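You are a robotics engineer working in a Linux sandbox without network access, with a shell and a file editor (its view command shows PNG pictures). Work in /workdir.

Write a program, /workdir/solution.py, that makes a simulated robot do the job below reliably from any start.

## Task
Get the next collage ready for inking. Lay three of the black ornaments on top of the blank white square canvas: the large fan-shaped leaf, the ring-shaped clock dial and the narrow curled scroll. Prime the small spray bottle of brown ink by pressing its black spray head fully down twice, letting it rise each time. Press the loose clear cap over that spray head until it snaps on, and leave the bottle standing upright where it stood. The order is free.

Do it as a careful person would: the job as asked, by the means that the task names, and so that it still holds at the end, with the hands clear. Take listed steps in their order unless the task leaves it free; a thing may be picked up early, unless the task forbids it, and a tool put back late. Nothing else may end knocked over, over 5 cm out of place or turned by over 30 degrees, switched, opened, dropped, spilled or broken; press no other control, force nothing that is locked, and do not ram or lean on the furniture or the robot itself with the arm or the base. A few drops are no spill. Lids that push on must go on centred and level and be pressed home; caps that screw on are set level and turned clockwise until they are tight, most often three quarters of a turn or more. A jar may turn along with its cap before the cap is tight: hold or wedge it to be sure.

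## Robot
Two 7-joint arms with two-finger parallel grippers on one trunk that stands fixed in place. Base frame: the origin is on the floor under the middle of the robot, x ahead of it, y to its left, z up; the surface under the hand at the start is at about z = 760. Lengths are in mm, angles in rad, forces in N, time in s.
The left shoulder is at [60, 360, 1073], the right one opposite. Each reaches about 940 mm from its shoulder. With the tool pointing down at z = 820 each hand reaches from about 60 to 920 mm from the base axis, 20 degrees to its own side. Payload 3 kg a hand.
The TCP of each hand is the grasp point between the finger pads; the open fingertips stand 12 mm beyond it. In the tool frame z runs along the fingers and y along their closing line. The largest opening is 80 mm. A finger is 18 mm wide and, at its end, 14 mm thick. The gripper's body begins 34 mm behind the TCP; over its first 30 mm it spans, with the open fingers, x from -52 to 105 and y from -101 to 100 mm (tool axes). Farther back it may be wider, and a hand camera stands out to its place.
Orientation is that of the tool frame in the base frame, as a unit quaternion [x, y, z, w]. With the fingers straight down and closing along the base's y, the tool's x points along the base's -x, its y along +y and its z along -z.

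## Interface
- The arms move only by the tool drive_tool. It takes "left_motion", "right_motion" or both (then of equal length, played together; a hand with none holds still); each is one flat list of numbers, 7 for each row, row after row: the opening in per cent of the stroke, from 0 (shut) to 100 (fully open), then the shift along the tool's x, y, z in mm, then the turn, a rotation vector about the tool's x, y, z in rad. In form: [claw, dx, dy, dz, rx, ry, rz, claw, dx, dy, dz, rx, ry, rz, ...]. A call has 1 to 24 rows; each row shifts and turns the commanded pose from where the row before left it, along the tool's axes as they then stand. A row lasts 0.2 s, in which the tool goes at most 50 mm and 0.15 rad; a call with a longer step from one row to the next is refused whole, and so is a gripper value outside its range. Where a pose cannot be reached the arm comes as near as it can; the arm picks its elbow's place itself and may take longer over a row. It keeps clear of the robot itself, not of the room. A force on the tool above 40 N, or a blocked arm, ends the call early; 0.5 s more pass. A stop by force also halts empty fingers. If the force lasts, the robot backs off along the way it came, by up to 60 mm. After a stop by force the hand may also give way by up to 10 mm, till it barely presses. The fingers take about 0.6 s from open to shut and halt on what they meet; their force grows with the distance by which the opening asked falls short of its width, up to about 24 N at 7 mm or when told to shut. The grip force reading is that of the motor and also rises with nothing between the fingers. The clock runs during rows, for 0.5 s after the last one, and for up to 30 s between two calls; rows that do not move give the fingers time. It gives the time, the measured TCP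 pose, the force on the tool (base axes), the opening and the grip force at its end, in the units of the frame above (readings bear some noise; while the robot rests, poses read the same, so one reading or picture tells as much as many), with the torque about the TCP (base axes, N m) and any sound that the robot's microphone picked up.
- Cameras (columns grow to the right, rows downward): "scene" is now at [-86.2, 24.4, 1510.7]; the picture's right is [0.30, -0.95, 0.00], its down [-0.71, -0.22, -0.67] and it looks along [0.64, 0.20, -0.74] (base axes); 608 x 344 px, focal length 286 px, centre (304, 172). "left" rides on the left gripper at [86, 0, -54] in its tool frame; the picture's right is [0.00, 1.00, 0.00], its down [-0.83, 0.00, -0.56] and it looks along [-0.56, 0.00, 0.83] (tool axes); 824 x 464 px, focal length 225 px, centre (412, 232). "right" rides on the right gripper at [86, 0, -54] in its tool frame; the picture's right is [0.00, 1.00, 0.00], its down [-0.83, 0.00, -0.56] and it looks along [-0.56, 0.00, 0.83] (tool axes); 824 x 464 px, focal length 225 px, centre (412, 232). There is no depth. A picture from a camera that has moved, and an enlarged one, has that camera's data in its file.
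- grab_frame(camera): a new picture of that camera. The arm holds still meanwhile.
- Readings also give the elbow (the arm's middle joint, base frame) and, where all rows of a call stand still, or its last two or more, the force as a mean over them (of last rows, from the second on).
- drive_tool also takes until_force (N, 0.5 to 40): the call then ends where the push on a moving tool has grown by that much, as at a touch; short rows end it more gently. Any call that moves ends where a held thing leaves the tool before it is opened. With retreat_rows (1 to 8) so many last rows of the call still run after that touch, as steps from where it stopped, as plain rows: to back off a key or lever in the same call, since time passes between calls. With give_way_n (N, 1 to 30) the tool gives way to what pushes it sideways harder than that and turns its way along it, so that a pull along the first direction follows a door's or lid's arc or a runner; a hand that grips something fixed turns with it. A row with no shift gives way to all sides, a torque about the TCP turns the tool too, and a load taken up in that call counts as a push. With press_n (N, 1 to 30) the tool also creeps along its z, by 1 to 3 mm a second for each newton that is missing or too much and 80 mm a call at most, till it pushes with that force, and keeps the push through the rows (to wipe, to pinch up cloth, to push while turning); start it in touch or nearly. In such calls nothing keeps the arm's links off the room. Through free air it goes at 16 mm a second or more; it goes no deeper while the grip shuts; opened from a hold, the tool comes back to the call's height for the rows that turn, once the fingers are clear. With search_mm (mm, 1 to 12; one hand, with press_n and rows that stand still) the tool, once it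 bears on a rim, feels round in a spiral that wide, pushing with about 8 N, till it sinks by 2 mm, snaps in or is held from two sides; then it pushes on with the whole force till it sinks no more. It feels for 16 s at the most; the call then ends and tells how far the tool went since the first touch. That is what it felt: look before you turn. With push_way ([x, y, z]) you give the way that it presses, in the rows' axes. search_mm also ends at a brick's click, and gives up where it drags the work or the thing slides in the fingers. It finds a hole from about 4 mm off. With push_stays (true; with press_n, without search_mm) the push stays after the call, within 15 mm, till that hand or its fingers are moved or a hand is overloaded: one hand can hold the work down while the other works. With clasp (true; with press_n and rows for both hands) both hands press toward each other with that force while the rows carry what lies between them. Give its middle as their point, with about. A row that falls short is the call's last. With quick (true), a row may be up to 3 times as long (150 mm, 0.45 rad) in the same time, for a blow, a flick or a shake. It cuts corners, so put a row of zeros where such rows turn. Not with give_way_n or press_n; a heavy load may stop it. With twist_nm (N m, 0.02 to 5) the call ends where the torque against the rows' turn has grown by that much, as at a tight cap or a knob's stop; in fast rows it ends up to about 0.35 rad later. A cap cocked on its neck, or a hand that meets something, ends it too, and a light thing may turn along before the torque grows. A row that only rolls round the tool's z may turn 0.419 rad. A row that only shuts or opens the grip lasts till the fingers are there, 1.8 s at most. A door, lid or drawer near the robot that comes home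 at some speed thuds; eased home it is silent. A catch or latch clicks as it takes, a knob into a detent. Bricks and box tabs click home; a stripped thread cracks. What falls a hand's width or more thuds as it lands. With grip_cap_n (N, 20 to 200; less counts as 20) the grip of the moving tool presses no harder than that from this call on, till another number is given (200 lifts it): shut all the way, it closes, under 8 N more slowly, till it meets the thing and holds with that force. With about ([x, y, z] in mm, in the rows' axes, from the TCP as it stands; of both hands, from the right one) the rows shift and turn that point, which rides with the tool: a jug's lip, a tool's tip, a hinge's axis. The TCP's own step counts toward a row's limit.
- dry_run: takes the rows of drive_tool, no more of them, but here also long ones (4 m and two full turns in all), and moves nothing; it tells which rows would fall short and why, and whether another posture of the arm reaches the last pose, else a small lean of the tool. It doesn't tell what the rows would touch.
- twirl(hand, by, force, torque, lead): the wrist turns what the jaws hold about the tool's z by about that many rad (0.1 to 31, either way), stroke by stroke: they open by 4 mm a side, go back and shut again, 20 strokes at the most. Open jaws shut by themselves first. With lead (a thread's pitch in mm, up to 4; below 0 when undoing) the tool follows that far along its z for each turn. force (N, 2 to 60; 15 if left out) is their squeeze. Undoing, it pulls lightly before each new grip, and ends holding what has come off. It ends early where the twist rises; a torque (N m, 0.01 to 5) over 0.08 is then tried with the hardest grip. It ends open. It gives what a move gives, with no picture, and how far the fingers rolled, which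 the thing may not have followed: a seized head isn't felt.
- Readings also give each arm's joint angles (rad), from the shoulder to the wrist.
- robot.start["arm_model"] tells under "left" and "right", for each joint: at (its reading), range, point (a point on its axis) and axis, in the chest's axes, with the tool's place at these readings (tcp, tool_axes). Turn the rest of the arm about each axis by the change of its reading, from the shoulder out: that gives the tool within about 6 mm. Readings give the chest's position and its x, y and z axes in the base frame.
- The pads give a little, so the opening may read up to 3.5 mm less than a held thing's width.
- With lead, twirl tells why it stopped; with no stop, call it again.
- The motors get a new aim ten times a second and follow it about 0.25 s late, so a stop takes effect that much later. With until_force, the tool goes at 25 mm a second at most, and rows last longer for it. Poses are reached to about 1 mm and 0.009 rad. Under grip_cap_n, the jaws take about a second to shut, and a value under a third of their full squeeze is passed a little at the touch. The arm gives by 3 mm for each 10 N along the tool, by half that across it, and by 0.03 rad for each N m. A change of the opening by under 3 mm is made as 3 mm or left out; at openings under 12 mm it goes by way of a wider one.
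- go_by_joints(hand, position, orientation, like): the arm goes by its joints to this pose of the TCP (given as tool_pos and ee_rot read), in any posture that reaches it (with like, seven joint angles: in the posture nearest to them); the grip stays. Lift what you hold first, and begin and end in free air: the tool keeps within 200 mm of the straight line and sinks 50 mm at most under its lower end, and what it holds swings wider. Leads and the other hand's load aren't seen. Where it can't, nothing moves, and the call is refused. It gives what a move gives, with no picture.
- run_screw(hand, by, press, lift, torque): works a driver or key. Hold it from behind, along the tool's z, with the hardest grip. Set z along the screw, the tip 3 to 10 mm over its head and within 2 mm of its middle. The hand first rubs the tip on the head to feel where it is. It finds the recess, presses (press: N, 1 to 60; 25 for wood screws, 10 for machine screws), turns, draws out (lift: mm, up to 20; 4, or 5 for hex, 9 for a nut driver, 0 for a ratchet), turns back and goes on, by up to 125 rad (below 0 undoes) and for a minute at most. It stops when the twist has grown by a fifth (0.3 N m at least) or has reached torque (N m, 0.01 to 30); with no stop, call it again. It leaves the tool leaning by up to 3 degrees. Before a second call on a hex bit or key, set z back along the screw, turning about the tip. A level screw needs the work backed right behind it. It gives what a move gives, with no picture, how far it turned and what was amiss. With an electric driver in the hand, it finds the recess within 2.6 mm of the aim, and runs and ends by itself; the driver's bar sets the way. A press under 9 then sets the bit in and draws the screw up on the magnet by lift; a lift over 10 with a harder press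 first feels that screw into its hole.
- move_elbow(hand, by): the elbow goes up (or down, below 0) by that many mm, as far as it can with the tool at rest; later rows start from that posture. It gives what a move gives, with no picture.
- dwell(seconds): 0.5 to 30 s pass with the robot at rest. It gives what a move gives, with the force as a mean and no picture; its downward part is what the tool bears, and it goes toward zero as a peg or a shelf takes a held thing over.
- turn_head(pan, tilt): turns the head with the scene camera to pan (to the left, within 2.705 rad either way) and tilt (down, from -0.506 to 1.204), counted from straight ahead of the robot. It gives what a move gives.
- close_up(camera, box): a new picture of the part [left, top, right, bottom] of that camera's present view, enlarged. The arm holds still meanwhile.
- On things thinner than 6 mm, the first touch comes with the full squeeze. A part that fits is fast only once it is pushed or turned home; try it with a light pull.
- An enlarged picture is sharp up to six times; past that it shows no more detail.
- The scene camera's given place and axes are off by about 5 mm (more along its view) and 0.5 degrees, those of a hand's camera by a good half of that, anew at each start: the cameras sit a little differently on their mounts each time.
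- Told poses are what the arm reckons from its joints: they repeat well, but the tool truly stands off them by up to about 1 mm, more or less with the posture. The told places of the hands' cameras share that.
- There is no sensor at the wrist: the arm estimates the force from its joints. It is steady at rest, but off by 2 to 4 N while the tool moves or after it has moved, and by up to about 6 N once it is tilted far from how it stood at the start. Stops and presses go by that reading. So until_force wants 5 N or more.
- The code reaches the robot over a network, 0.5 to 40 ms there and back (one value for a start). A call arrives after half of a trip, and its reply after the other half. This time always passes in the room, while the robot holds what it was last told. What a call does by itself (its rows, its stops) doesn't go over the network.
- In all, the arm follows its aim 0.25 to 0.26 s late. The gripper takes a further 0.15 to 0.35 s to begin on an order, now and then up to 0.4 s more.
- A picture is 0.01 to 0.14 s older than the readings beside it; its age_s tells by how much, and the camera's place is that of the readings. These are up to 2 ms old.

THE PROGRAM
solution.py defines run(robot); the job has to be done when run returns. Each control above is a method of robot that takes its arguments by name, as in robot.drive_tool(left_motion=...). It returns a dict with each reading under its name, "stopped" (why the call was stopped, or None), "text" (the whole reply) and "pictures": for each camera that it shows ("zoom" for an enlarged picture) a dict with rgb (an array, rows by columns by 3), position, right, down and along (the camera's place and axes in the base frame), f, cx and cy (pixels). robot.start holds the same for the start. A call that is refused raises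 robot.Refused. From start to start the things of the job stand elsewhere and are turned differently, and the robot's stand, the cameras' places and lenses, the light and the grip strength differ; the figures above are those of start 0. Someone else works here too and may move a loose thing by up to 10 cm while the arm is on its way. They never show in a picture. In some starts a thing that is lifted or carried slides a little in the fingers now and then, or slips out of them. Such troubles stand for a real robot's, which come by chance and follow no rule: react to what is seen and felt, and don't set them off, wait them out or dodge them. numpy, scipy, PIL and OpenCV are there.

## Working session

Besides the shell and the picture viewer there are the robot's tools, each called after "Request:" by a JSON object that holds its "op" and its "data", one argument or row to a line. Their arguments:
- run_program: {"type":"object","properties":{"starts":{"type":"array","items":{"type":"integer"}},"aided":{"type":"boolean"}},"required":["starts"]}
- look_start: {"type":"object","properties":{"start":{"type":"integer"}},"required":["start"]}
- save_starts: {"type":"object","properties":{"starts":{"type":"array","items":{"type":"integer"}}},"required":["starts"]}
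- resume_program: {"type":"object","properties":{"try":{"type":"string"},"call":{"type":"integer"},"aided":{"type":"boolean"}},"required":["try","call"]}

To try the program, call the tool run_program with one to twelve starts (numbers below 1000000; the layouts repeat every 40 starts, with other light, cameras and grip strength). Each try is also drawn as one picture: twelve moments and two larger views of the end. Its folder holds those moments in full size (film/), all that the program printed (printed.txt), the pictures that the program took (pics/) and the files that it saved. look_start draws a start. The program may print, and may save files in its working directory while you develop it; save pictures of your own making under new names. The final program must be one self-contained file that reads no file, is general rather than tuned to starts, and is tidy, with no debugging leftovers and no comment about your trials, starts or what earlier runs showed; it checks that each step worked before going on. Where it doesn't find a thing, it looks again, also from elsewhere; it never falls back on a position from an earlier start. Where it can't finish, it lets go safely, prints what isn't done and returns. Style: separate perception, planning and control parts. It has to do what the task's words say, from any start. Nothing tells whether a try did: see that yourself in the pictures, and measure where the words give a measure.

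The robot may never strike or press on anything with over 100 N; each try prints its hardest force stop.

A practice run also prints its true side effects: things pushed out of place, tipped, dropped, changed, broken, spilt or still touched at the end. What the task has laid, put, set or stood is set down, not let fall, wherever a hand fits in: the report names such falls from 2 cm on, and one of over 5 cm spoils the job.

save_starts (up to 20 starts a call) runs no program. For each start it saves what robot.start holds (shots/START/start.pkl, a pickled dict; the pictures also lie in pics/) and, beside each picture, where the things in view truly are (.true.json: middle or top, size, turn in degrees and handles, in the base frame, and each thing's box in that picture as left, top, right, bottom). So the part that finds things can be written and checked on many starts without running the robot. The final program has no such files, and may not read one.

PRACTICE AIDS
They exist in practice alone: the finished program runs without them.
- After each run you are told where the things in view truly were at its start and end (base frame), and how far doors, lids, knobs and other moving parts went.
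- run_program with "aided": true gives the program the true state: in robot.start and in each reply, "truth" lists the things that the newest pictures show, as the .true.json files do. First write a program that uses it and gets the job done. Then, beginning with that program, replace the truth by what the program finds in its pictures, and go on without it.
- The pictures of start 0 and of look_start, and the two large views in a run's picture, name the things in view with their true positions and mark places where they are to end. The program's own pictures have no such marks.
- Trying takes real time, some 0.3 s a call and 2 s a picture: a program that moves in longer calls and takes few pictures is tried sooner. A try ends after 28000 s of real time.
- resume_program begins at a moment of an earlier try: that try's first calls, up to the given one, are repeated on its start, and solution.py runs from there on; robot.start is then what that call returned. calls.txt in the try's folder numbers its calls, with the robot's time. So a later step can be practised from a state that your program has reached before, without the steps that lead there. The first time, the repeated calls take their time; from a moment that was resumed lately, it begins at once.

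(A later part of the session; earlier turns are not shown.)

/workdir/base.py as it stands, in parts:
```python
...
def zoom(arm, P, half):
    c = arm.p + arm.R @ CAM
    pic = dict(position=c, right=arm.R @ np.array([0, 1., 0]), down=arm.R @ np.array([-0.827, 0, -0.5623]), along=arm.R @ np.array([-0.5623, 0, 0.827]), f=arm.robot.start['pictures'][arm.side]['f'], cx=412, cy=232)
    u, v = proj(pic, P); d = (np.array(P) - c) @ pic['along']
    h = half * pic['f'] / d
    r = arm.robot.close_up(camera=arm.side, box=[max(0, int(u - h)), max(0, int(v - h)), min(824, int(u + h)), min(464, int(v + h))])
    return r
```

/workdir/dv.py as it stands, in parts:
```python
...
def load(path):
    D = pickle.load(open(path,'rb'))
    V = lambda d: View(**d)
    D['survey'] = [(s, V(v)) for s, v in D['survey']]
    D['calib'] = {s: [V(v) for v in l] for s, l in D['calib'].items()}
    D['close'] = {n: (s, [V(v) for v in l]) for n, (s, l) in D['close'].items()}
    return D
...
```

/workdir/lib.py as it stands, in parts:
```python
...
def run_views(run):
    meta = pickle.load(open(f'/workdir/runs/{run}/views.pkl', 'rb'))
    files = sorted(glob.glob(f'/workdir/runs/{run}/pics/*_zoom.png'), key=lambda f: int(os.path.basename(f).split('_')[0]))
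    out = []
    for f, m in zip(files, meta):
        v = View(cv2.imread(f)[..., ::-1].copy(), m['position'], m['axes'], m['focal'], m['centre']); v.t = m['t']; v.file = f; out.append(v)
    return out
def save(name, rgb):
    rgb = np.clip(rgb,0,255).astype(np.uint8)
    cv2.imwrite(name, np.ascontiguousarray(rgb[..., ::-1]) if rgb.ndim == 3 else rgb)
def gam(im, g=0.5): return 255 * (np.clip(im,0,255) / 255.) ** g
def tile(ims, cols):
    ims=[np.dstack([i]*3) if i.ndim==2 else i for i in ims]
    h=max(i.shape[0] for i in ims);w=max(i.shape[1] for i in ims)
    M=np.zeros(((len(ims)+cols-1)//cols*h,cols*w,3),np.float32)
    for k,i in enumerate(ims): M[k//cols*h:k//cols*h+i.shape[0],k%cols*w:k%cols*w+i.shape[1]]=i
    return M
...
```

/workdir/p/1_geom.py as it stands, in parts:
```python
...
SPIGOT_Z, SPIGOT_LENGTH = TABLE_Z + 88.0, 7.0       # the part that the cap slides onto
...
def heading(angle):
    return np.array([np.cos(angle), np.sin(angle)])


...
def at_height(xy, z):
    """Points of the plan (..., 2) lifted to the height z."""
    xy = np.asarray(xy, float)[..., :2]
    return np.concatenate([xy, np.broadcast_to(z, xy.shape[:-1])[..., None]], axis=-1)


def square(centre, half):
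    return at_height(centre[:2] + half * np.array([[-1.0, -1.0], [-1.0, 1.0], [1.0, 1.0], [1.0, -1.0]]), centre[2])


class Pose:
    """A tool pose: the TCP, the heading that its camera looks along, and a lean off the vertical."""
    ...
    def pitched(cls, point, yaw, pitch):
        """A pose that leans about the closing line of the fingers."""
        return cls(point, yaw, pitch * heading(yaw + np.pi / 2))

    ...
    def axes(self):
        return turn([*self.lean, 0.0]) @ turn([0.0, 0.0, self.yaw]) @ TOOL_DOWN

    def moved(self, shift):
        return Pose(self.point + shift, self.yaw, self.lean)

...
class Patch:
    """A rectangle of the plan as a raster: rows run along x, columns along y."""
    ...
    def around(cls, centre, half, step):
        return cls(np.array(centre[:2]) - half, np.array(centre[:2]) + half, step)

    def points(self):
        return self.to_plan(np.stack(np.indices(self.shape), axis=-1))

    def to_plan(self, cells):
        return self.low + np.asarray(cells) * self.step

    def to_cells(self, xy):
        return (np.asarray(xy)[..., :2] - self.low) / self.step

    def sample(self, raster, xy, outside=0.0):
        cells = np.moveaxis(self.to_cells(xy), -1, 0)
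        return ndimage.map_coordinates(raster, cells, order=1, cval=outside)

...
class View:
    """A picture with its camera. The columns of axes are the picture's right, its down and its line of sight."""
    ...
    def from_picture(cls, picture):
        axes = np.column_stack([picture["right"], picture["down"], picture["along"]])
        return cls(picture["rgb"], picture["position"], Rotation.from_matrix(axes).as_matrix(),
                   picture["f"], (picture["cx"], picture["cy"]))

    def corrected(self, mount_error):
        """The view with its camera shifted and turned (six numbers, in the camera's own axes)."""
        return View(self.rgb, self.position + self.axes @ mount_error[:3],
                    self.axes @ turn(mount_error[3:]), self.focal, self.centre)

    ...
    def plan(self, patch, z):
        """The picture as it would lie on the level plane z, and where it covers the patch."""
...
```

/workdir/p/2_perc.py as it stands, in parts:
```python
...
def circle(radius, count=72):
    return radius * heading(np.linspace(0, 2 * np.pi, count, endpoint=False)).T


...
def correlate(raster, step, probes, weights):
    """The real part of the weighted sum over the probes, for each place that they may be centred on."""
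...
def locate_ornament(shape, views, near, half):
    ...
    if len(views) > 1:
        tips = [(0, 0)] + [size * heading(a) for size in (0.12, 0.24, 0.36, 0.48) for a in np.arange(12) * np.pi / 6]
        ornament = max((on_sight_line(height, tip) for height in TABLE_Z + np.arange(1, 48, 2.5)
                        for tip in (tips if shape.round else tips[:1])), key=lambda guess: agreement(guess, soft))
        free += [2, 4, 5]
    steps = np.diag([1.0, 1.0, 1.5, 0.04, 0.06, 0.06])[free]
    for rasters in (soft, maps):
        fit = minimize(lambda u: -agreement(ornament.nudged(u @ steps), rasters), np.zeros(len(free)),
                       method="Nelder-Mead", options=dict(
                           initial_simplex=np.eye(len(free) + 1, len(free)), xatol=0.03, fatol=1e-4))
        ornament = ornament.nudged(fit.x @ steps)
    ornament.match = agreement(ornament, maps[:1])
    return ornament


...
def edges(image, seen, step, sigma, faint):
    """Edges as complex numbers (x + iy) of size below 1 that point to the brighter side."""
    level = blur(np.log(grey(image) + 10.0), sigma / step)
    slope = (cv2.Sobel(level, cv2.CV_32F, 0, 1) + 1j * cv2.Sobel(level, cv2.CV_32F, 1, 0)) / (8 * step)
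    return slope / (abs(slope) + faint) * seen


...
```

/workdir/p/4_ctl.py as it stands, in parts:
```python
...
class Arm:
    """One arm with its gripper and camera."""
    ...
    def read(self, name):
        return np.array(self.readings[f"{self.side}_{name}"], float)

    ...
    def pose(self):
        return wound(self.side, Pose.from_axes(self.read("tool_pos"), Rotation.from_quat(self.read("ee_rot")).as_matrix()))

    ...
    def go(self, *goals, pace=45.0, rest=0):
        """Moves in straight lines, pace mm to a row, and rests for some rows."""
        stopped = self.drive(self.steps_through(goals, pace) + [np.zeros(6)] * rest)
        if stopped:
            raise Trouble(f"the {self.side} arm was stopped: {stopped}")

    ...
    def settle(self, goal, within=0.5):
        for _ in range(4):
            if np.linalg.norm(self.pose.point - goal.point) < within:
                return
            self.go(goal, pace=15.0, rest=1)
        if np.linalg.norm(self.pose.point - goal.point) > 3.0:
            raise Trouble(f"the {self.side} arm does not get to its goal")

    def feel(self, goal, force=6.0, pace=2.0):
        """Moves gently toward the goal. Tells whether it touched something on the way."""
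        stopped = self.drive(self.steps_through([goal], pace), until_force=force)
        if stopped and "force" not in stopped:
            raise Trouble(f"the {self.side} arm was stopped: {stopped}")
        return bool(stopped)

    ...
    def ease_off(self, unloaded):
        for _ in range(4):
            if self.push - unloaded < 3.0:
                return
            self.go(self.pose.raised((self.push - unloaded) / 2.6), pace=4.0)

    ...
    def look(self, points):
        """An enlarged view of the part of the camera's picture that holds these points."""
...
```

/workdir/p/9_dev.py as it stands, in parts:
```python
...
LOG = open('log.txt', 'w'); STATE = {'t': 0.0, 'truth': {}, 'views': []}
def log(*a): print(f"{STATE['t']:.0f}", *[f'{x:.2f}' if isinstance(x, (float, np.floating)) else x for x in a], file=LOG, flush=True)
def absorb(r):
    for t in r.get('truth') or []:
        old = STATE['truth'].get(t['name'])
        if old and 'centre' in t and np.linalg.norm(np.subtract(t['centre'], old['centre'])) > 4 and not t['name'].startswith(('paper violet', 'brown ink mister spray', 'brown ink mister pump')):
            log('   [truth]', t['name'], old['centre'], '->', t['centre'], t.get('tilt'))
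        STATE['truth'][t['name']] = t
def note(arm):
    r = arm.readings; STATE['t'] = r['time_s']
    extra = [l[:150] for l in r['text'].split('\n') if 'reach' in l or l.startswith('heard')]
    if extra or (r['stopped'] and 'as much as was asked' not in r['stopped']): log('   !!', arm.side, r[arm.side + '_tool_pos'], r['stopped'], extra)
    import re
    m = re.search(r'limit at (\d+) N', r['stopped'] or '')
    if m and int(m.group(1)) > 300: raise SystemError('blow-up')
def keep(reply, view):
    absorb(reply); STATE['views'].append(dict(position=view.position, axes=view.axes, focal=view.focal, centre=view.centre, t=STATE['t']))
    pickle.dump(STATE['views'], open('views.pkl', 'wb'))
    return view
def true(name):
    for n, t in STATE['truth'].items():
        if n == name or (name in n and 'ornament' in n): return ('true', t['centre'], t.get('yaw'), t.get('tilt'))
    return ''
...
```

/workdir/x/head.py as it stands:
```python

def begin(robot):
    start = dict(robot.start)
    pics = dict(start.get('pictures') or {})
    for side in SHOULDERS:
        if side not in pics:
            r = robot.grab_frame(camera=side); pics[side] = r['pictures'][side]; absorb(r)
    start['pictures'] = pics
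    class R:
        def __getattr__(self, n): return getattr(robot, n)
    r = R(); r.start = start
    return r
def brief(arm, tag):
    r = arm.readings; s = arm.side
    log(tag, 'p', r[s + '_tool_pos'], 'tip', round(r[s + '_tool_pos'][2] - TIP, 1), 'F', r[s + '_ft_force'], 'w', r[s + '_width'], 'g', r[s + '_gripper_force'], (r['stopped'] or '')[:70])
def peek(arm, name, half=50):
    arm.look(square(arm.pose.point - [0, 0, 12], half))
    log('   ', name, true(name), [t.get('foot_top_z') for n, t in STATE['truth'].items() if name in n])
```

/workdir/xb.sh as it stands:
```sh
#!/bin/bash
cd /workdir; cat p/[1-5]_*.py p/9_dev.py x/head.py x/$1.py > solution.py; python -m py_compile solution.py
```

```bash
cd /workdir && for d in runs/01[3-5]*; do echo == $d; cut -c1-150 $d/log.txt | head -50; done
```

```text
== runs/013_start4
grip p [420.6, -68.1, 873.9] F [0.4, 0.4, 1.8] w 24.1 g 40.6  
d847.9 p [421.6, -69.6, 874.1] F [-0.6, 1.8, 7.4] w 24.1 g 40.8  ['the right tool went since the first touch: [0.7, -1.4, 0.0]']
time_s: 68.0
left_tool_pos: [330.6, 520.4, 1081.1]
left_ee_rot: [0.0, 1.0, 0.0, 0.0]
left_ft_force: [2.0, 1.9, -1.3]
left_mean force: [2.62, 2.13, -1.3]
left_ft_torque: [-0.35, 0.26, -0.07]
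left_width: 79.9
left_gripper_force: 0.0
left_joint angles: [-0.202, -0.799, -0.297, 2.723, -0.225, 1.206, -0.33]
left_elbow: [-113.2, 348.9, 1350.0]
right_tool_pos: [421.6, -69.6, 874.1]
right_ee_rot: [-0.591, 0.807, 0.001, 0.003]
right_ft_force: [-0.6, 1.8, 7.4]
right_mean force: [-0.36, 0.91, 7.99]
right_ft_torque: [0.11, 0.08, -0.05]
right_width: 24.1
right_gripper_force: 40.8
right_joint angles: [0.073, 0.138, 0.583, 2.525, -0.155, 0.501, -0.476]
right_elbow: [168.0, -307.0, 1377.1]
right joints allow a turn about the tool's z of: [2.618, -3.84]
the right tool went since the first touch: [0.7, -1.4, 0.0]
chest position: [-0.2, 0.0, 1073.0]
chest axes: [[1.0, 0.0, 0.0001], [0.0, 1.0, 0.0], [-0.0001, 0.0, 1.0]]
head pan, tilt: [-0.34, 0.988]
open p [421.6, -69.7, 874.0] F [0.1, 0.8, 0.9] w 48.3 g 0.0  
{'name': 'brown ink mister clear overcap', 'centre': [421.0, -72.0, 864.0], 'size': [26.0, 24.0, 31.0], 'yaw': -91.0, 'tilt': 0, 'foot_top_z': [848.0,
== runs/014_start4
grip p [420.6, -68.1, 873.9] F [0.3, 0.4, 1.8] w 24.1 g 40.6  
tilted [-1.89 -0.3   3.38] [-0.03 -0.11] p [416.2, -68.2, 877.4] F [0.4, 1.9, -0.4] w 24.1 g 40.6  
down [-1.75 -0.17  2.48] [-0.03 -0.11] p [416.3, -68.1, 876.5] F [-0.8, 1.5, 0.0] w 24.1 g 40.5  
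down [-1.5  -0.62  1.48] [-0.03 -0.11] p [416.6, -68.5, 875.5] F [-0.5, 1.6, -0.7] w 24.1 g 40.3  
down [-1.39 -0.4   1.08] [-0.03 -0.11] p [416.7, -68.3, 875.1] F [0.3, 1.7, 1.8] w 24.1 g 41.0  
down [-1.59  0.4   0.38] [-0.03 -0.11] p [416.5, -67.5, 874.4] F [0.2, 1.7, 3.9] w 24.1 g 41.0  
hook [-1.59  0.4   0.38] [-0.03 -0.11] p [416.5, -67.5, 874.4] F [0.2, 1.6, 4.3] w 24.1 g 40.8  
hook [-0.69  0.3   0.18] [-0.03 -0.11] p [417.4, -67.6, 874.2] F [-1.0, 1.5, 5.6] w 24.1 g 40.4  
hook [-0.23 -0.18  0.27] [-0.03 -0.11] p [417.9, -68.1, 874.3] F [-1.6, 3.2, 6.6] w 24.1 g 40.5  
hook [ 0.14 -0.43  0.46] [-0.04 -0.1 ] p [418.4, -68.2, 874.5] F [-2.4, 2.0, 6.8] w 24.1 g 39.8  
level [ 0.12 -0.02  0.21] [-0.03 -0.09] p [418.8, -68.0, 874.3] F [-2.0, 0.3, 9.8] w 24.1 g 40.8  
level [ 0.84  0.52 -0.02] [-0.02 -0.07] p [419.9, -67.7, 874.1] F [-2.0, 0.0, 9.6] w 24.1 g 40.5  
level [ 0.76  0.19 -0.95] [-0.01 -0.06] p [420.2, -68.2, 873.2] F [-0.8, 1.0, 6.7] w 24.1 g 41.3  
level [ 1.38 -0.68 -1.08] [-0.01 -0.04] p [421.3, -69.1, 873.1] F [-0.9, 1.6, 7.7] w 24.1 g 40.5  
level [ 1.82  0.3  -0.69] [-0.   -0.02] p [422.2, -68.3, 873.5] F [-0.9, 1.5, 10.6] w 24.1 g 40.2  
level [ 1.73  0.29 -0.8 ] [-0. -0.] p [422.7, -68.4, 873.4] F [-1.2, 2.1, 10.5] w 24.1 g 40.4  
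push [ 0.93  0.24 -3.7 ] [0. 0.] p [422.0, -68.5, 870.5] F [-1.3, 2.4, 7.6] w 24.1 g 40.7  
push [ 0.97  0.07 -4.7 ] [0. 0.] p [422.0, -68.7, 869.5] F [-1.1, 2.0, 7.2] w 24.1 g 39.8  
push [ 0.47 -0.03 -5.8 ] [0. 0.] p [421.5, -68.8, 868.4] F [-1.1, 2.1, 7.1] w 24.1 g 40.3  
push [ 0.27  0.17 -6.6 ] [0. 0.] p [421.3, -68.6, 867.6] F [-1.4, 2.3, 7.2] w 24.1 g 40.3  
push [ 0.46  0.4  -6.6 ] [-0.  0.] p [421.5, -68.3, 867.6] F [-2.0, 0.3, 10.5] w 24.1 g 40.8  
push [ 0.56  0.5  -6.7 ] [-0.  0.] p [421.6, -68.2, 867.5] F [-2.1, -0.3, 12.9] w 24.1 g 41.0  
push [ 0.86  1.   -6.7 ] [-0.  0.] p [421.9, -67.7, 867.5] F [-1.4, -1.1, 15.8] w 24.1 g 40.5  
push [ 0.9   0.73 -6.8 ] [0. 0.] p [421.9, -68.0, 867.4] F [-2.1, 0.0, 17.8] w 24.1 g 40.7  
push [ 0.9   0.63 -7.6 ] [0. 0.] p [421.9, -68.1, 866.6] F [-4.7, -1.2, 21.7] w 24.1 g 40.9  ['heard: snap']
push [ 0.91  0.6  -7.8 ] [ 0. -0.] p [421.9, -68.2, 866.4] F [-3.8, -0.3, 21.3] w 24.1 g 40.6  
push [ 1.44  1.06 -7.8 ] [ 0. -0.] p [422.4, -67.7, 866.4] F [-5.3, -1.5, 24.5] w 24.1 g 40.9  
push [ 1.54  0.86 -7.9 ] [ 0. -0.] p [422.5, -67.9, 866.3] F [-5.6, -1.0, 26.8] w 24.1 g 40.6  
push [ 1.98  0.99 -7.9 ] [ 0. -0.] p [422.9, -67.8, 866.3] F [-5.8, -1.1, 29.0] w 24.1 g 40.6  
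push [ 1.96  1.38 -8.  ] [ 0.   -0.01] p [422.8, -67.4, 866.2] F [-5.2, -2.4, 31.8] w 24.1 g 40.5  
push [ 1.84  1.16 -8.  ] [ 0. -0.] p [422.8, -67.6, 866.2] F [-4.6, -1.4, 31.1] w 24.1 g 40.9  
push [ 2.04  1.26 -8.3 ] [ 0. -0.] p [423.0, -67.5, 865.9] F [-5.5, -1.8, 36.3] w 24.1 g 40.9  
open p [423.7, -67.6, 866.4] F [-1.2, 1.0, -0.3] w 48.3 g 0.0  
{'name': 'brown ink mister clear overcap', 'centre': [422.0, -70.0, 856.0], 'size': [26.0, 24.0, 31.0], 'yaw': -90.0, 'tilt': 0, 'foot_top_z': [841.0,
== runs/015_start0
{'at': [0.13299, -0.10402, 0.10071, 2.20749, 0.01222, 1.03725, 0.22654], 'range': [[-2.86234, 2.86234], [-1.72788, 1.72788], [-2.86234, 2.86234], [0.1
park p [199.6, -679.9, 1099.4] F [-0.1, -1.4, -1.0] w 79.9 g 0.0  
320 360 790 every row is in reach
280 360 790 left hand would fall short: row 2 (row 2: joint 4 at its end (1 is at the shoulder); short by 41.0 mm and 0.0 rad; another posture of the 
240 360 790 left hand would fall short: row 2 (row 2: joint 4 at its end (1 is at the shoulder); short by 106.0 mm and 0.0 rad; no clear posture reach
200 360 790 left hand would fall short: row 2 (row 2: joint 4 at its end (1 is at the shoulder); short by 156.0 mm and 0.0 rad; no clear posture reach
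240 200 790 every row is in reach
240 0 790 every row is in reach
240 -150 790 every row is in reach
320 360 860 every row is in reach
280 360 860 left hand would fall short: row 2 (row 2: joint 4 at its end (1 is at the shoulder); short by 53.0 mm and 0.0 rad; another posture of the 
240 360 860 left hand would fall short: row 2 (row 2: joint 4 at its end (1 is at the shoulder); short by 94.0 mm and 0.0 rad; another posture of the 
200 360 860 left hand would fall short: row 2 (row 2: joint 2, 4 at its end (1 is at the shoulder); short by 129.0 mm and 0.0 rad; no clear posture re
240 200 860 left hand would fall short: row 2 (row 2: joint 4 at its end (1 is at the shoulder); short by 33.0 mm and 0.07 rad; another posture of the
240 0 860 every row is in reach
240 -150 860 every row is in reach
320 360 930 every row is in reach
280 360 930 left hand would fall short: row 2 (row 2: joint 2, 4 at its end (1 is at the shoulder); short by 28.0 mm and 0.0 rad; no clear posture rea
240 360 930 left hand would fall short: row 2 (row 2: joint 2, 4 at its end (1 is at the shoulder); short by 66.0 mm and 0.0 rad; no clear posture rea
200 360 930 left hand would fall short: row 2 (row 2: the arm would meet the robot's body; short by 104.0 mm and 0.0 rad; no clear posture reaches the
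240 200 930 left hand would fall short: row 2 (row 2: joint 2, 4 at its end (1 is at the shoulder); short by 8.0 mm and 0.017 rad; no clear posture re
240 0 930 every row is in reach
240 -150 930 every row is in reach
320 360 1050 every row is in reach
280 360 1050 every row is in reach
240 360 1050 every row is in reach
200 360 1050 left hand would fall short: row 2 (row 2: the arm would meet the robot's body; short by 38.0 mm and 0.0 rad; no clear posture reaches the
240 200 1050 every row is in reach
240 0 1050 every row is in reach
240 -150 1050 every row is in reach
{'stopped': None, 'text': 'every row is in reach', 'every row is in reach': '', 'pictures': {}}
park p [198.8, 679.5, 1099.7] F [2.4, -0.4, -0.2] w 79.9 g 0.0  
```

```bash
cd /workdir && ls runs/014_start4/pics | grep png | tr '\n' ' '; python - <<'E'
from lib import *
fs = sorted(glob.glob('runs/014_start4/pics/*zoom.png'), key=lambda f:int(os.path.basename(f).split('_')[0]))[-5:]
ims=[gam(cv2.imread(f)[...,::-1],0.6)[:, 212:612] for f in fs]
save('v/a.png', tile([cv2.resize(i,None,fx=1.3,fy=1.3,interpolation=cv2.INTER_CUBIC) for i in (ims[0],ims[3],ims[4])],3))
E
```

```text
048_right.png 064_zoom.png 069_zoom.png 077_zoom.png 096_zoom.png 101_zoom.png 
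```

View /workdir/v/a.png

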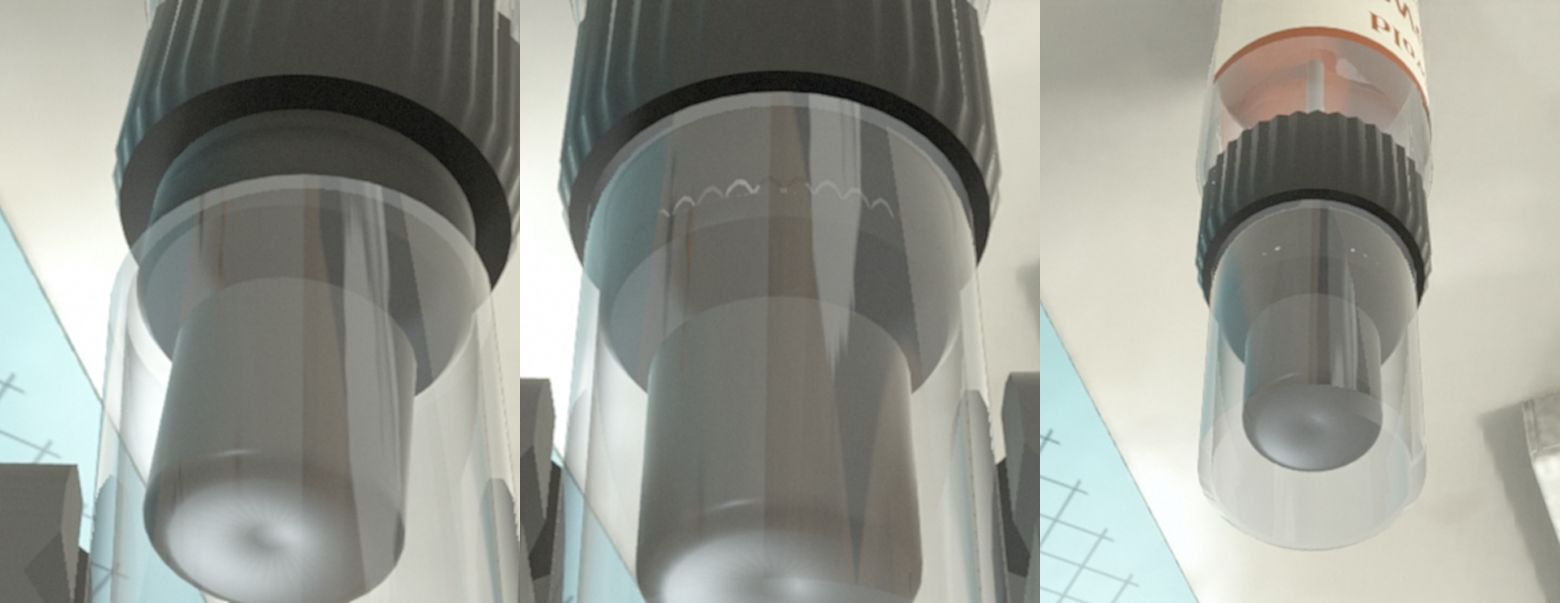

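```bash
cd /workdir && python - <<'E'
s = open('p/9_dev.py').read()
s = s.replace("and not t['name'].startswith(('paper violet', 'brown ink mister spray', 'brown ink mister pump')):", "and t['name'] in JOB:")
s = s.replace("def log(", "JOB = ('acanthus leaf ornament', 'blank canvas', 'clock dial ornament', 'scroll ornament', 'brown ink mister', 'brown ink mister clear overcap')\ndef log(", 1)
s = s.replace("centre=view.centre, t=STATE['t'])", "centre=view.centre, t=STATE['t'], pose=STATE.get('pose'))")
s = s.replace("STATE['t'] = r['time_s']", "STATE['t'] = r['time_s']; STATE['pose'] = (arm.side, arm.pose.point, arm.pose.axes)")
s = s.replace("def log(*a): print(f\"{STATE['t']:.0f}\", *[f'{x:.2f}' if isinstance(x, (float, np.floating)) else x for x in a], file=LOG, flush=True)",
"""def fmt(x):
    if isinstance(x, (float, np.floating)): return f'{x:.2f}'
    if isinstance(x, np.ndarray) and x.ndim == 0: return f'{float(x):.2f}'
    if isinstance(x, (tuple, list, np.ndarray)): return '(' + ' '.join(fmt(v) for v in x).replace('.00', '') + ')'
    return str(x)
def log(*a): print(f"{STATE['t']:.0f}", *map(fmt, a), file=LOG, flush=True)""")
open('p/9_dev.py','w').write(s)
s = open('lib.py').read()
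s = s.replace("v.t = m['t'];", "v.t = m['t']; v.pose = m.get('pose');")
open('lib.py','w').write(s)
E
cat > x/c1.py <<'E'

def run(robot):
    robot = begin(robot)
    arm = Arm(robot, 'right'); arm.opening = 0
    arm.mount_error = np.array([-2.07, 1.59, 3.97, 0, 0, 0]) * 0
    bottle = np.array([420.19, -70.71]); mouth = np.array([0.36, 0, 25.0]); yaw = arm.pose.yaw
    log('yaw', yaw, arm.pose.lean)
    def pose_at(dx, dy, depth):
        p = Pose([0, 0, 0], yaw)
        return p.moved(at_height(bottle, SPIGOT_Z - depth) + p.axes @ [dx, dy, 0] - p.axes @ mouth)
    for dx, dy, depth in ((0, 0, -8), (0, 0, -3), (0.9, 0, -3), (0, 0.9, -3), (-0.9, 0, -3), (0, -0.9, -3), (0, 0, -1.5)):
        arm.settle(pose_at(dx, dy, depth), within=0.3)
        arm.go(rest=1)
        arm.look(square(at_height(bottle, SPIGOT_Z - 5), 18))
        log(dx, dy, depth, arm.pose.axes.T @ (arm.pose.point - pose_at(0, 0, 0).point), arm.push)
    arm.feel(pose_at(0, 0, 4), force=5, pace=1)
    arm.go(rest=1)
    arm.look(square(at_height(bottle, SPIGOT_Z - 5), 18))
    log('touch', arm.pose.axes.T @ (arm.pose.point - pose_at(0, 0, 0).point), arm.push)
E
./xb.sh c1
```

```text
(no output)
```

Request:
{"op": "resume_program", "data": {
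  "try": "019_start1",
  "call": 104,
  "aided": true
}}

```text
start 1: the program ran to its end; ended at 172 s after 47 calls; force stops 0; side effects: brown mister overcap is still touched; picture: runs/020_start1/film.png
truly, at the start (base frame, mm): acanthus leaf ornament middle [682.0, 122.0, 764.0], turned -90.0 degrees; blank canvas middle [364.0, 106.0, 768.0], turned -139.0 degrees; clock dial ornament middle [609.0, 204.0, 762.0], turned 49.0 degrees; scroll ornament middle [700.0, 42.0, 763.0], turned -90.0 degrees; brown ink mister spray head middle [420.0, -70.0, 859.0], slid to -0.0 (shut 0.0, open 5.0); brown ink mister pump collar middle [420.0, -70.0, 806.0], turned -90.0 degrees; paper violet middle [616.0, 328.0, 789.0], turned -90.0 degrees; paper violet middle [558.0, 342.0, 789.0], turned -90.0 degrees; paper violet middle [593.0, 371.0, 789.0], turned -90.0 degrees; paper violet middle [639.0, 376.0, 789.0], turned -90.0 degrees; trinket dish middle [593.0, 371.0, 782.0], turned -90.0 degrees; paper violet middle [556.0, 398.0, 789.0], turned -90.0 degrees; pressed sisal pad middle [593.0, 371.0, 774.0], turned -90.0 degrees; paper violet middle [604.0, 416.0, 789.0], turned -90.0 degrees; teal ink mister spray head middle [580.0, -380.0, 859.0], slid to -0.0 (shut 0.0, open 5.0); teal ink mister clear overcap middle [580.0, -380.0, 856.0], turned -90.0 degrees
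truly, at the end (base frame, mm): acanthus leaf ornament middle [682.0, 122.0, 764.0], turned -90.0 degrees; blank canvas middle [364.0, 106.0, 768.0], turned -139.0 degrees; clock dial ornament middle [609.0, 204.0, 762.0], turned 49.0 degrees; scroll ornament middle [700.0, 42.0, 763.0], turned -90.0 degrees; brown ink mister spray head middle [420.0, -70.0, 859.0], slid to -0.0 (shut 0.0, open 5.0); brown ink mister pump collar middle [420.0, -70.0, 806.0], turned -90.0 degrees; brown ink mister clear overcap middle [420.0, -70.0, 864.0], turned -90.0 degrees; brown ink mister middle [420.0, -70.0, 797.0], turned -90.0 degrees; keyhole ornament middle [650.0, -150.0, 763.0], turned -90.0 degrees; filigree diamond ornament middle [650.0, -210.0, 762.0], turned -90.0 degrees; paint-stained paper sheet middle [684.0, 80.0, 762.0], its own corners [[532.0, 180.0, 761.0], [540.0, -30.0, 761.0], [828.0, -14.0, 778.0], [829.0, 190.0, 765.0]], 100% lying open; silicone craft mat middle [725.0, -10.0, 760.0], turned -90.0 degrees; teal ink mister pump collar middle [580.0, -380.0, 806.0], turned -90.0 degrees; teal ink mister middle [580.0, -380.0, 797.0], turned -90.0 degrees; paper blossom middle [800.0, -125.0, 783.0], turned -90.0 degrees; water mister middle [788.0, 53.0, 776.0], turned 23.0 degrees
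truly, parts that move: brown ink mister spray head slides from 0 (shut) to 5 (open) mm: -0 at the start, -0 to 5 on the way, -0 at the end; teal ink mister spray head slides from 0 (shut) to 5 (open) mm: -0 at the start, -0 to -0 on the way, -0 at the end; water mister spray head slides from 0 (shut) to 5 (open) mm: -0 at the start, -0 to -0 on the way, -0 at the end
```

```bash
cd /workdir && d=$(ls -d runs/* | tail -1); cut -c1-220 $d/log.txt | head -40; python - <<E
from lib import *
V = run_views('$(basename $d)')
save('v/a.png', tile([gam(v.rgb,0.6)[:,162:662] for v in (V[0],V[1],V[3],V[5],V[6],V[7])],3))
E
```

```text
0 yaw 1.22 (0.01 -0)
143    [truth] brown ink mister clear overcap (421 -70 889) -> (421 -70 872) 1
143 0 0 -8 (0.23 -0.11 -7.80) -1.20
147    [truth] brown ink mister clear overcap (421 -70 872) -> (420 -70 866) 0
147 0 0 -3 (0.23 -0.05 -2.90) -0.10
152 0.90 0 -3 (1.06 -0.06 -3.20) -0.60
156 0 0.90 -3 (0.52 0.69 -2.99) -0.30
160 -0.90 0 -3 (-1.48 0.21 -3.10) 0.20
165 0 -0.90 -3 (0.12 -0.64 -3) -0.60
169 0 0 -1.50 (0.07 0.41 -1.50) 0.10
172 touch (-0.18 0.29 0.20) -0.40
```

View /workdir/v/a.png

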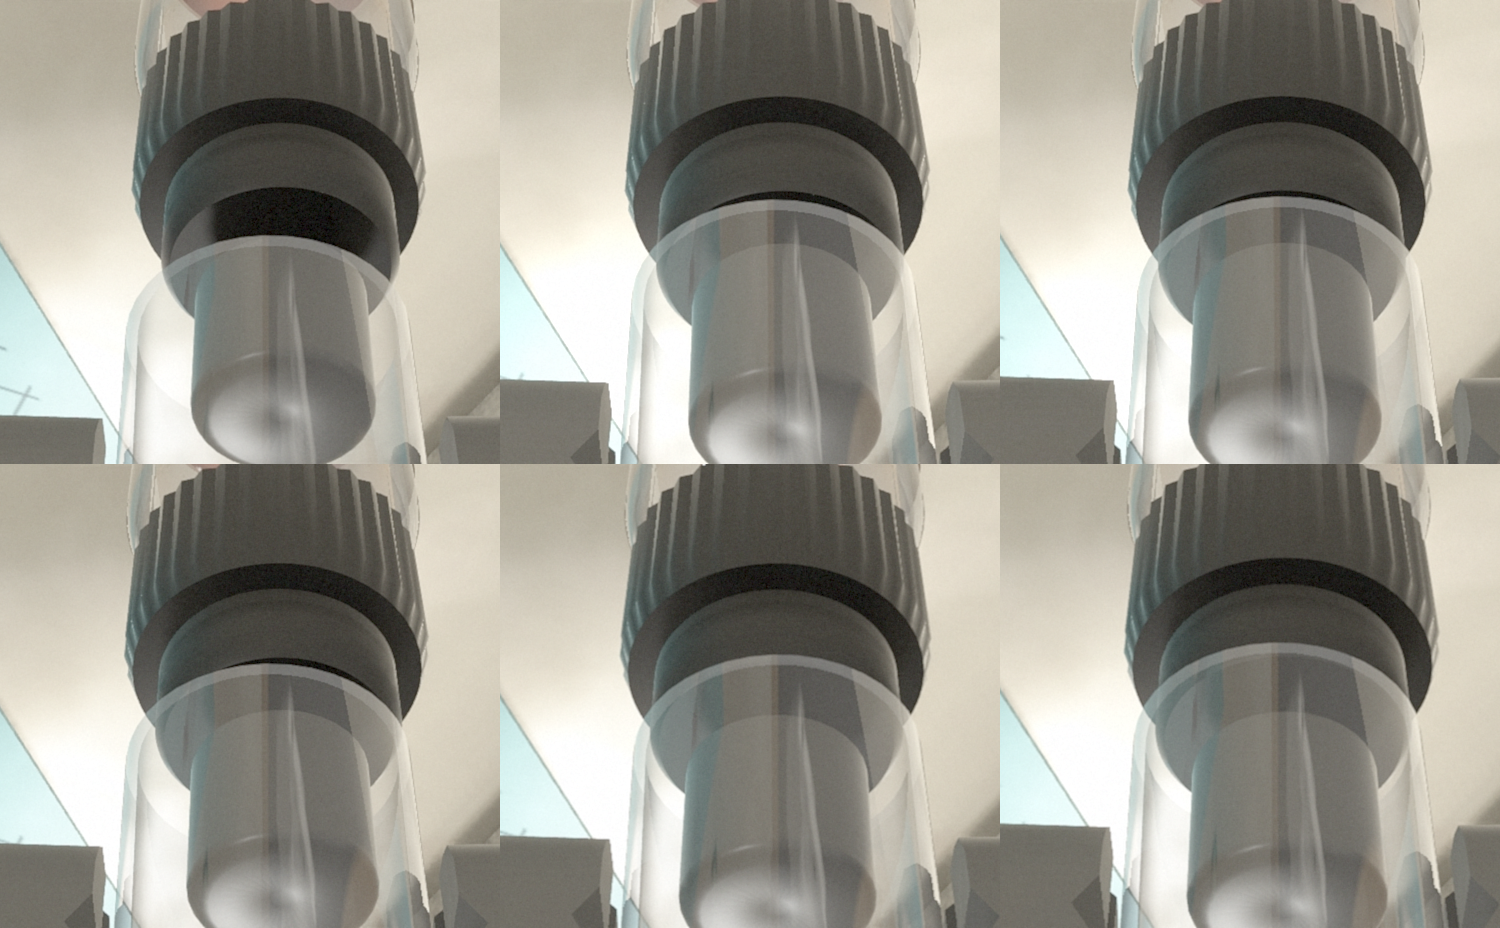

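```bash
cd /workdir && cat > t5.py <<'E'
from lib import *
V = run_views('020_start1')
bottle = np.array([420.19, -70.71]); mouth = np.array([0.36, 0, 25.0])
def fit_arc(field, patch, near, radii, signs, toward, spread, free=False):
    angles = toward + np.linspace(-spread, spread, 60)
    unit = heading(angles).T
    w = (unit[:, 0] - 1j * unit[:, 1]) / len(unit) / len(radii)
    probes = np.vstack([r * unit for r in radii]); weights = np.concatenate([s * w for s in signs])
    score = correlate(field, patch.step, probes, weights)
    score[np.linalg.norm(patch.points() - near[:2], axis=-1) > 4] = -1
    start = np.array([*patch.to_plan(np.unravel_index(score.argmax(), score.shape)), *radii])
    n = len(start) if free else 2
    def f(u):
        rr = u[2:] if free else radii
        return -(patch.sample(field, u[:2] + np.vstack([r * unit for r in rr])) @ weights).real
    fit = minimize(f, start[:n], method='Nelder-Mead', options=dict(initial_simplex=start[:n] + 0.1 * np.eye(n + 1, n), xatol=0.005, fatol=1e-6))
    return fit.x, -fit.fun
ims = []
for v in V:
    _, p, ax = v.pose
    m = p + ax @ mouth
    toward = np.arctan2(ax[1, 0], ax[0, 0])
    patch = Patch.around(bottle, 19, 0.1)
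    out = []
    for z, radii, signs, spread in ((m[2], (11.2, 10.3), (-1, 1), 1.0), (841.0, (12.6, 10.3), (1, -1), 1.3)):
        image, seen = v.plan(patch, z)
        field = edges(image, seen, patch.step, 0.15, 0.15)
        out.append((fit_arc(field, patch, bottle, radii, signs, toward, spread), fit_arc(field, patch, bottle, radii, signs, toward, spread, True)))
        im = gam(image, 0.6).astype(np.uint8).copy()
        for r in radii:
            pts = patch.to_cells(out[-1][0][0] + r * heading(toward + np.linspace(-spread, spread, 12)).T)
            for q in pts: cv2.circle(im, (int(round(q[1])), int(round(q[0]))), 1, (255, 0, 0), -1)
        ims.append(im)
    (cf, cs), (cff, css) = out[0]; (bf, bs), (bff, bss) = out[1]
    print('told', ax[:2, :2].T @ (m[:2] - bottle), 'seen', ax[:2, :2].T @ (cf - bf), round(cs, 2), round(bs, 2), 'cap', ax[:2, :2].T @ (cf - m[:2]), cff[2:], 'bottle', ax[:2, :2].T @ (bf - bottle), bff[2:])
save('v/a.png', tile(ims[:4] + ims[-4:], 4))
E
python t5.py
```

```text
told [ 0.26 -0.22] seen [-1.08 -0.97] 0.68 0.78 cap [2.01 0.95] [11.34 10.22] bottle [3.35 1.71] [13.19 10.54]
told [0.28 0.1 ] seen [-0.99 -0.65] 0.77 0.74 cap [1.93 0.85] [12.   10.88] bottle [3.2 1.6] [13.21 10.57]
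told [ 1.   -0.04] seen [ 0.14 -0.91] 0.78 0.75 cap [2.45 0.6 ] [11.86 10.77] bottle [3.31 1.47] [13.23 10.56]
told [0.71 0.72] seen [-0.65 -0.12] 0.77 0.76 cap [1.7  0.86] [12.16 11.04] bottle [3.07 1.7 ] [13.21 10.56]
told [-1.44  0.08] seen [-2.3  -0.65] 0.78 0.76 cap [2.37 0.92] [11.7  10.59] bottle [3.23 1.65] [13.21 10.55]
told [ 0.17 -0.5 ] seen [-0.65 -1.02] 0.77 0.74 cap [2.14 0.7 ] [11.76 10.63] bottle [2.97 1.22] [13.27 10.62]
told [-0.07  0.44] seen [-0.63  0.08] 0.77 0.72 cap [2.48 0.91] [12.08 10.99] bottle [3.05 1.27] [13.27 10.59]
told [-0.32  0.32] seen [-1.4  -0.46] 0.77 0.73 cap [2.08 0.78] [12.07 10.96] bottle [3.16 1.55] [13.22 10.55]
```

View /workdir/v/a.png

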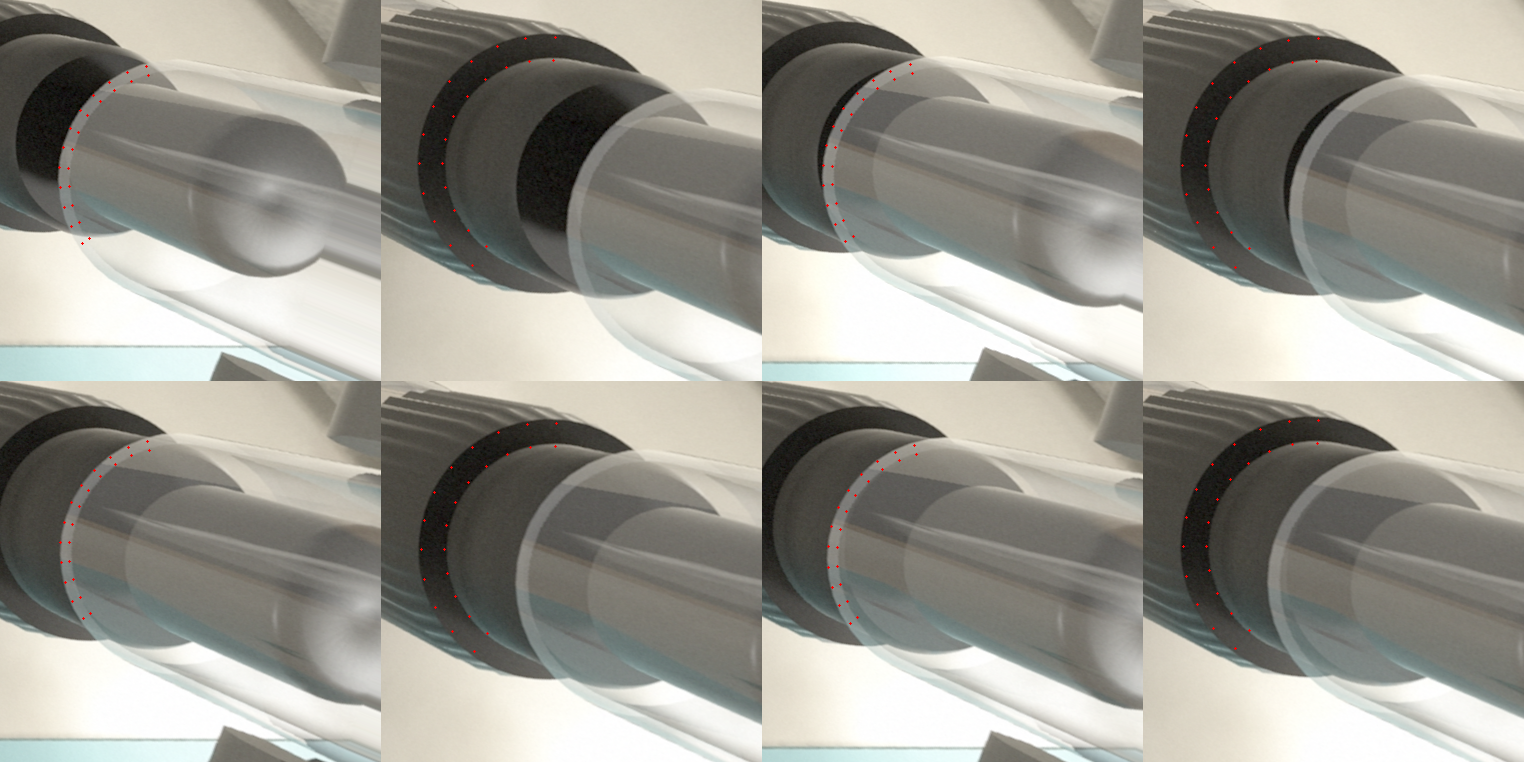

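```bash
cd /workdir && cat >> lib.py <<'E'
def mount_of(run, index):
    v = run_views(run)[index]
    j = json.load(open(v.file.replace('.png', '.json')))
    raw = View.from_picture(dict(j, rgb=v.rgb)) if 'right' in j else None
    return np.concatenate([raw.axes.T @ (v.position - raw.position), Rotation.from_matrix(raw.axes.T @ v.axes).as_rotvec()])
E
cat runs/020_start1/pics/*_zoom.json | head -c 600; echo
python - <<'E'
import re
s = open('/workdir/t5.py').read()
s = s.replace("V = run_views('020_start1')", "E = mount_of('019_start1', 14); print(list(np.round(E,5)))\nV = [v.corrected(E) for v in run_views('020_start1')]\nfor v, u in zip(V, run_views('020_start1')): v.pose = u.pose")
s = s.replace("(11.2, 10.3), (-1, 1), 1.0)", "(11.5, 10.45), (-1, 1), 1.05)").replace("(12.6, 10.3)", "(12.8, 10.25)")
open('/workdir/t5.py','w').write(s)
E
python t5.py
```

```text
{"position": [391.6, -152.4, 935.3], "right": [-0.9399, 0.3413, -0.0059], "down": [0.2796, 0.7796, 0.5605], "along": [0.196, 0.5251, -0.8282], "f": 1338.5, "cx": 406.1, "cy": 35.7, "age_s": 0.03}{"position": [392.2, -152.4, 930.2], "right": [-0.9399, 0.3414, 0.0067], "down": [0.2862, 0.7769, 0.5609], "along": [0.1863, 0.529, -0.8279], "f": 1338.5, "cx": 412.0, "cy": 0.0, "age_s": 0.044}{"position": [391.6, -153.9, 929.9], "right": [-0.94, 0.3413, 0.0004], "down": [0.2816, 0.7747, 0.566], "along": [0.1929, 0.5322, -0.8244], "f": 1353.3, "cx": 409.0, "cy": -5.6, "age_s": 0.044}{"position": [391.
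[-2.06592, 1.59445, 3.96848, -0.00473, -0.00056, -0.00317]
told [ 0.26 -0.22] seen [-0.86 -0.91] 0.67 0.89 cap [-0.29 -1.13] [11.14 10.1 ] bottle [ 0.84 -0.44] [12.88 10.28]
told [0.28 0.1 ] seen [-0.89 -0.53] 0.85 0.89 cap [-0.36 -1.19] [11.63 10.52] bottle [ 0.81 -0.56] [12.91 10.31]
told [ 1.   -0.04] seen [ 0.22 -0.81] 0.84 0.88 cap [ 0.12 -1.45] [11.48 10.42] bottle [ 0.91 -0.69] [12.88 10.26]
told [0.71 0.72] seen [-0.55 -0.15] 0.85 0.89 cap [-0.58 -1.27] [11.61 10.53] bottle [ 0.68 -0.4 ] [12.92 10.33]
told [-1.44  0.08] seen [-2.16 -0.66] 0.82 0.9 cap [ 0.07 -1.22] [11.52 10.45] bottle [ 0.79 -0.48] [12.91 10.31]
told [ 0.17 -0.5 ] seen [-0.56 -0.94] 0.83 0.89 cap [-0.15 -1.35] [11.5  10.42] bottle [ 0.59 -0.91] [12.92 10.32]
told [-0.07  0.44] seen [-0.6   0.07] 0.84 0.88 cap [ 0.14 -1.2 ] [11.74 10.68] bottle [ 0.68 -0.83] [12.95 10.32]
told [-0.32  0.32] seen [-1.38 -0.44] 0.85 0.89 cap [-0.25 -1.32] [11.74 10.65] bottle [ 0.81 -0.56] [12.88 10.27]
```

```bash
cd /workdir && cat >> p/2_perc.py <<'E'


def locate_band(view, near, radii, sign, spread):
    """Centre and match of a level ring, pale (sign 1) or dark (-1), from the arc of it that faces the camera."""
    patch = Patch.around(near, radii[1] + 6.0, 0.1)
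    field = edges(*view.plan(patch, near[2]), patch.step, 0.15, 0.15)
    toward = view.position - near
    unit = heading(np.arctan2(toward[1], toward[0]) + np.linspace(-spread, spread, 60)).T
    probes = np.vstack([radius * unit for radius in radii])
    weights = np.concatenate([way * sign * (unit @ [1, -1j]) for way in (1, -1)]) / len(probes)
    score = correlate(field, patch.step, probes, weights) * (np.linalg.norm(patch.points() - near[:2], axis=-1) < 4.5)
    start = patch.to_plan(np.unravel_index(score.argmax(), score.shape))
    fit = minimize(lambda centre: -(patch.sample(field, centre + probes) @ weights).real, start, method="Nelder-Mead",
                   options=dict(initial_simplex=start + 0.1 * np.eye(3, 2), xatol=0.005, fatol=1e-6))
    return at_height(fit.x, near[2]), -fit.fun


def locate_mouth(view, near):
    """The mouth of the held cap, which shows pale against the black pump."""
    return locate_band(view, near, (10.5, 11.58), 1, 1.05)


def locate_seat(view, near):
    """The dark ring round the spigot that the cap comes to sit on."""
    return locate_band(view, at_height(near, SPIGOT_Z - SPIGOT_LENGTH), (10.3, 12.9), -1, 1.3)
E
cat > x/c2.py <<'E'

def run(robot):
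    robot = begin(robot)
    arm = Arm(robot, 'right'); arm.opening = 0
    arm.mount_error = np.array([-2.06592, 1.59445, 3.96848, -0.00473, -0.00056, -0.00317])
    S = dict(bottle=np.array([420.19, -70.71]), mouth=np.array([0.36, 0, 25.0])); yaw = 1.22
    def pose_at(dx, dy, depth, pitch=0.0):
        flat = Pose([0, 0, 0], yaw); p = Pose.pitched([0, 0, 0], yaw, pitch)
        return p.moved(at_height(S['bottle'], SPIGOT_Z - depth) + flat.axes @ [dx, dy, 0] - p.axes @ S['mouth'])
    def off():
        p = arm.pose
        return Pose([0, 0, 0], yaw).axes.T @ (p.point + p.axes @ S['mouth'] - at_height(S['bottle'], SPIGOT_Z))
    def measure(both):
        v = arm.look(square(at_height(S['bottle'], SPIGOT_Z - 5), 18)); p = arm.pose
        seat, a = locate_seat(v, S['bottle']); moved = seat[:2] - S['bottle']; S['bottle'] = seat[:2]; b = 0
        if both:
            m, b = locate_mouth(v, p.point + p.axes @ S['mouth']); S['mouth'] = p.axes.T @ (m - p.point)
        log('  measured', moved, S['mouth'], a, b, 'off', off())
    arm.settle(pose_at(0, 0, -3), within=0.4); arm.go(rest=1); measure(True)
    for dx, dy, pitch in ((0, 0, 0), (0, 0, 0), (0.3, 0, 0), (-0.3, 0, 0), (0.5, 0, -0.05), (0.5, 0, -0.1), (-0.5, 0, 0.1), (0.5, 0, -0.15), (-0.5, 0, 0.15)):
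        arm.settle(pose_at(dx, dy, -4.5, pitch), within=0.3)
        measure(False)
        unloaded = arm.push
        log('trial', dx, dy, pitch, 'low edge at x', np.sign(-(Pose.pitched([0,0,0], yaw, pitch).axes[:, 0])[2]))
        entered = False
        for k in range(14):
            o = off()
            goal = pose_at(dx, dy, o[2] + 1.0, pitch)
            arm.go(arm.pose.moved([*0.6 * (goal.point - arm.pose.point)[:2], -1.0]))
            if off()[2] > -1.5: log('    ', off(), arm.push - unloaded)
            if off()[2] > 1.4: entered = True; break
            if arm.push - unloaded > 14: break
        log('entered' if entered else 'blocked')
        arm.ease_off(unloaded)
        arm.go(pose_at(dx, dy, -4.5, pitch), pace=2, rest=1)
        log('   back', arm.push - unloaded, true('brown ink mister'))
E
./xb.sh c2
```

```text
(no output)
```

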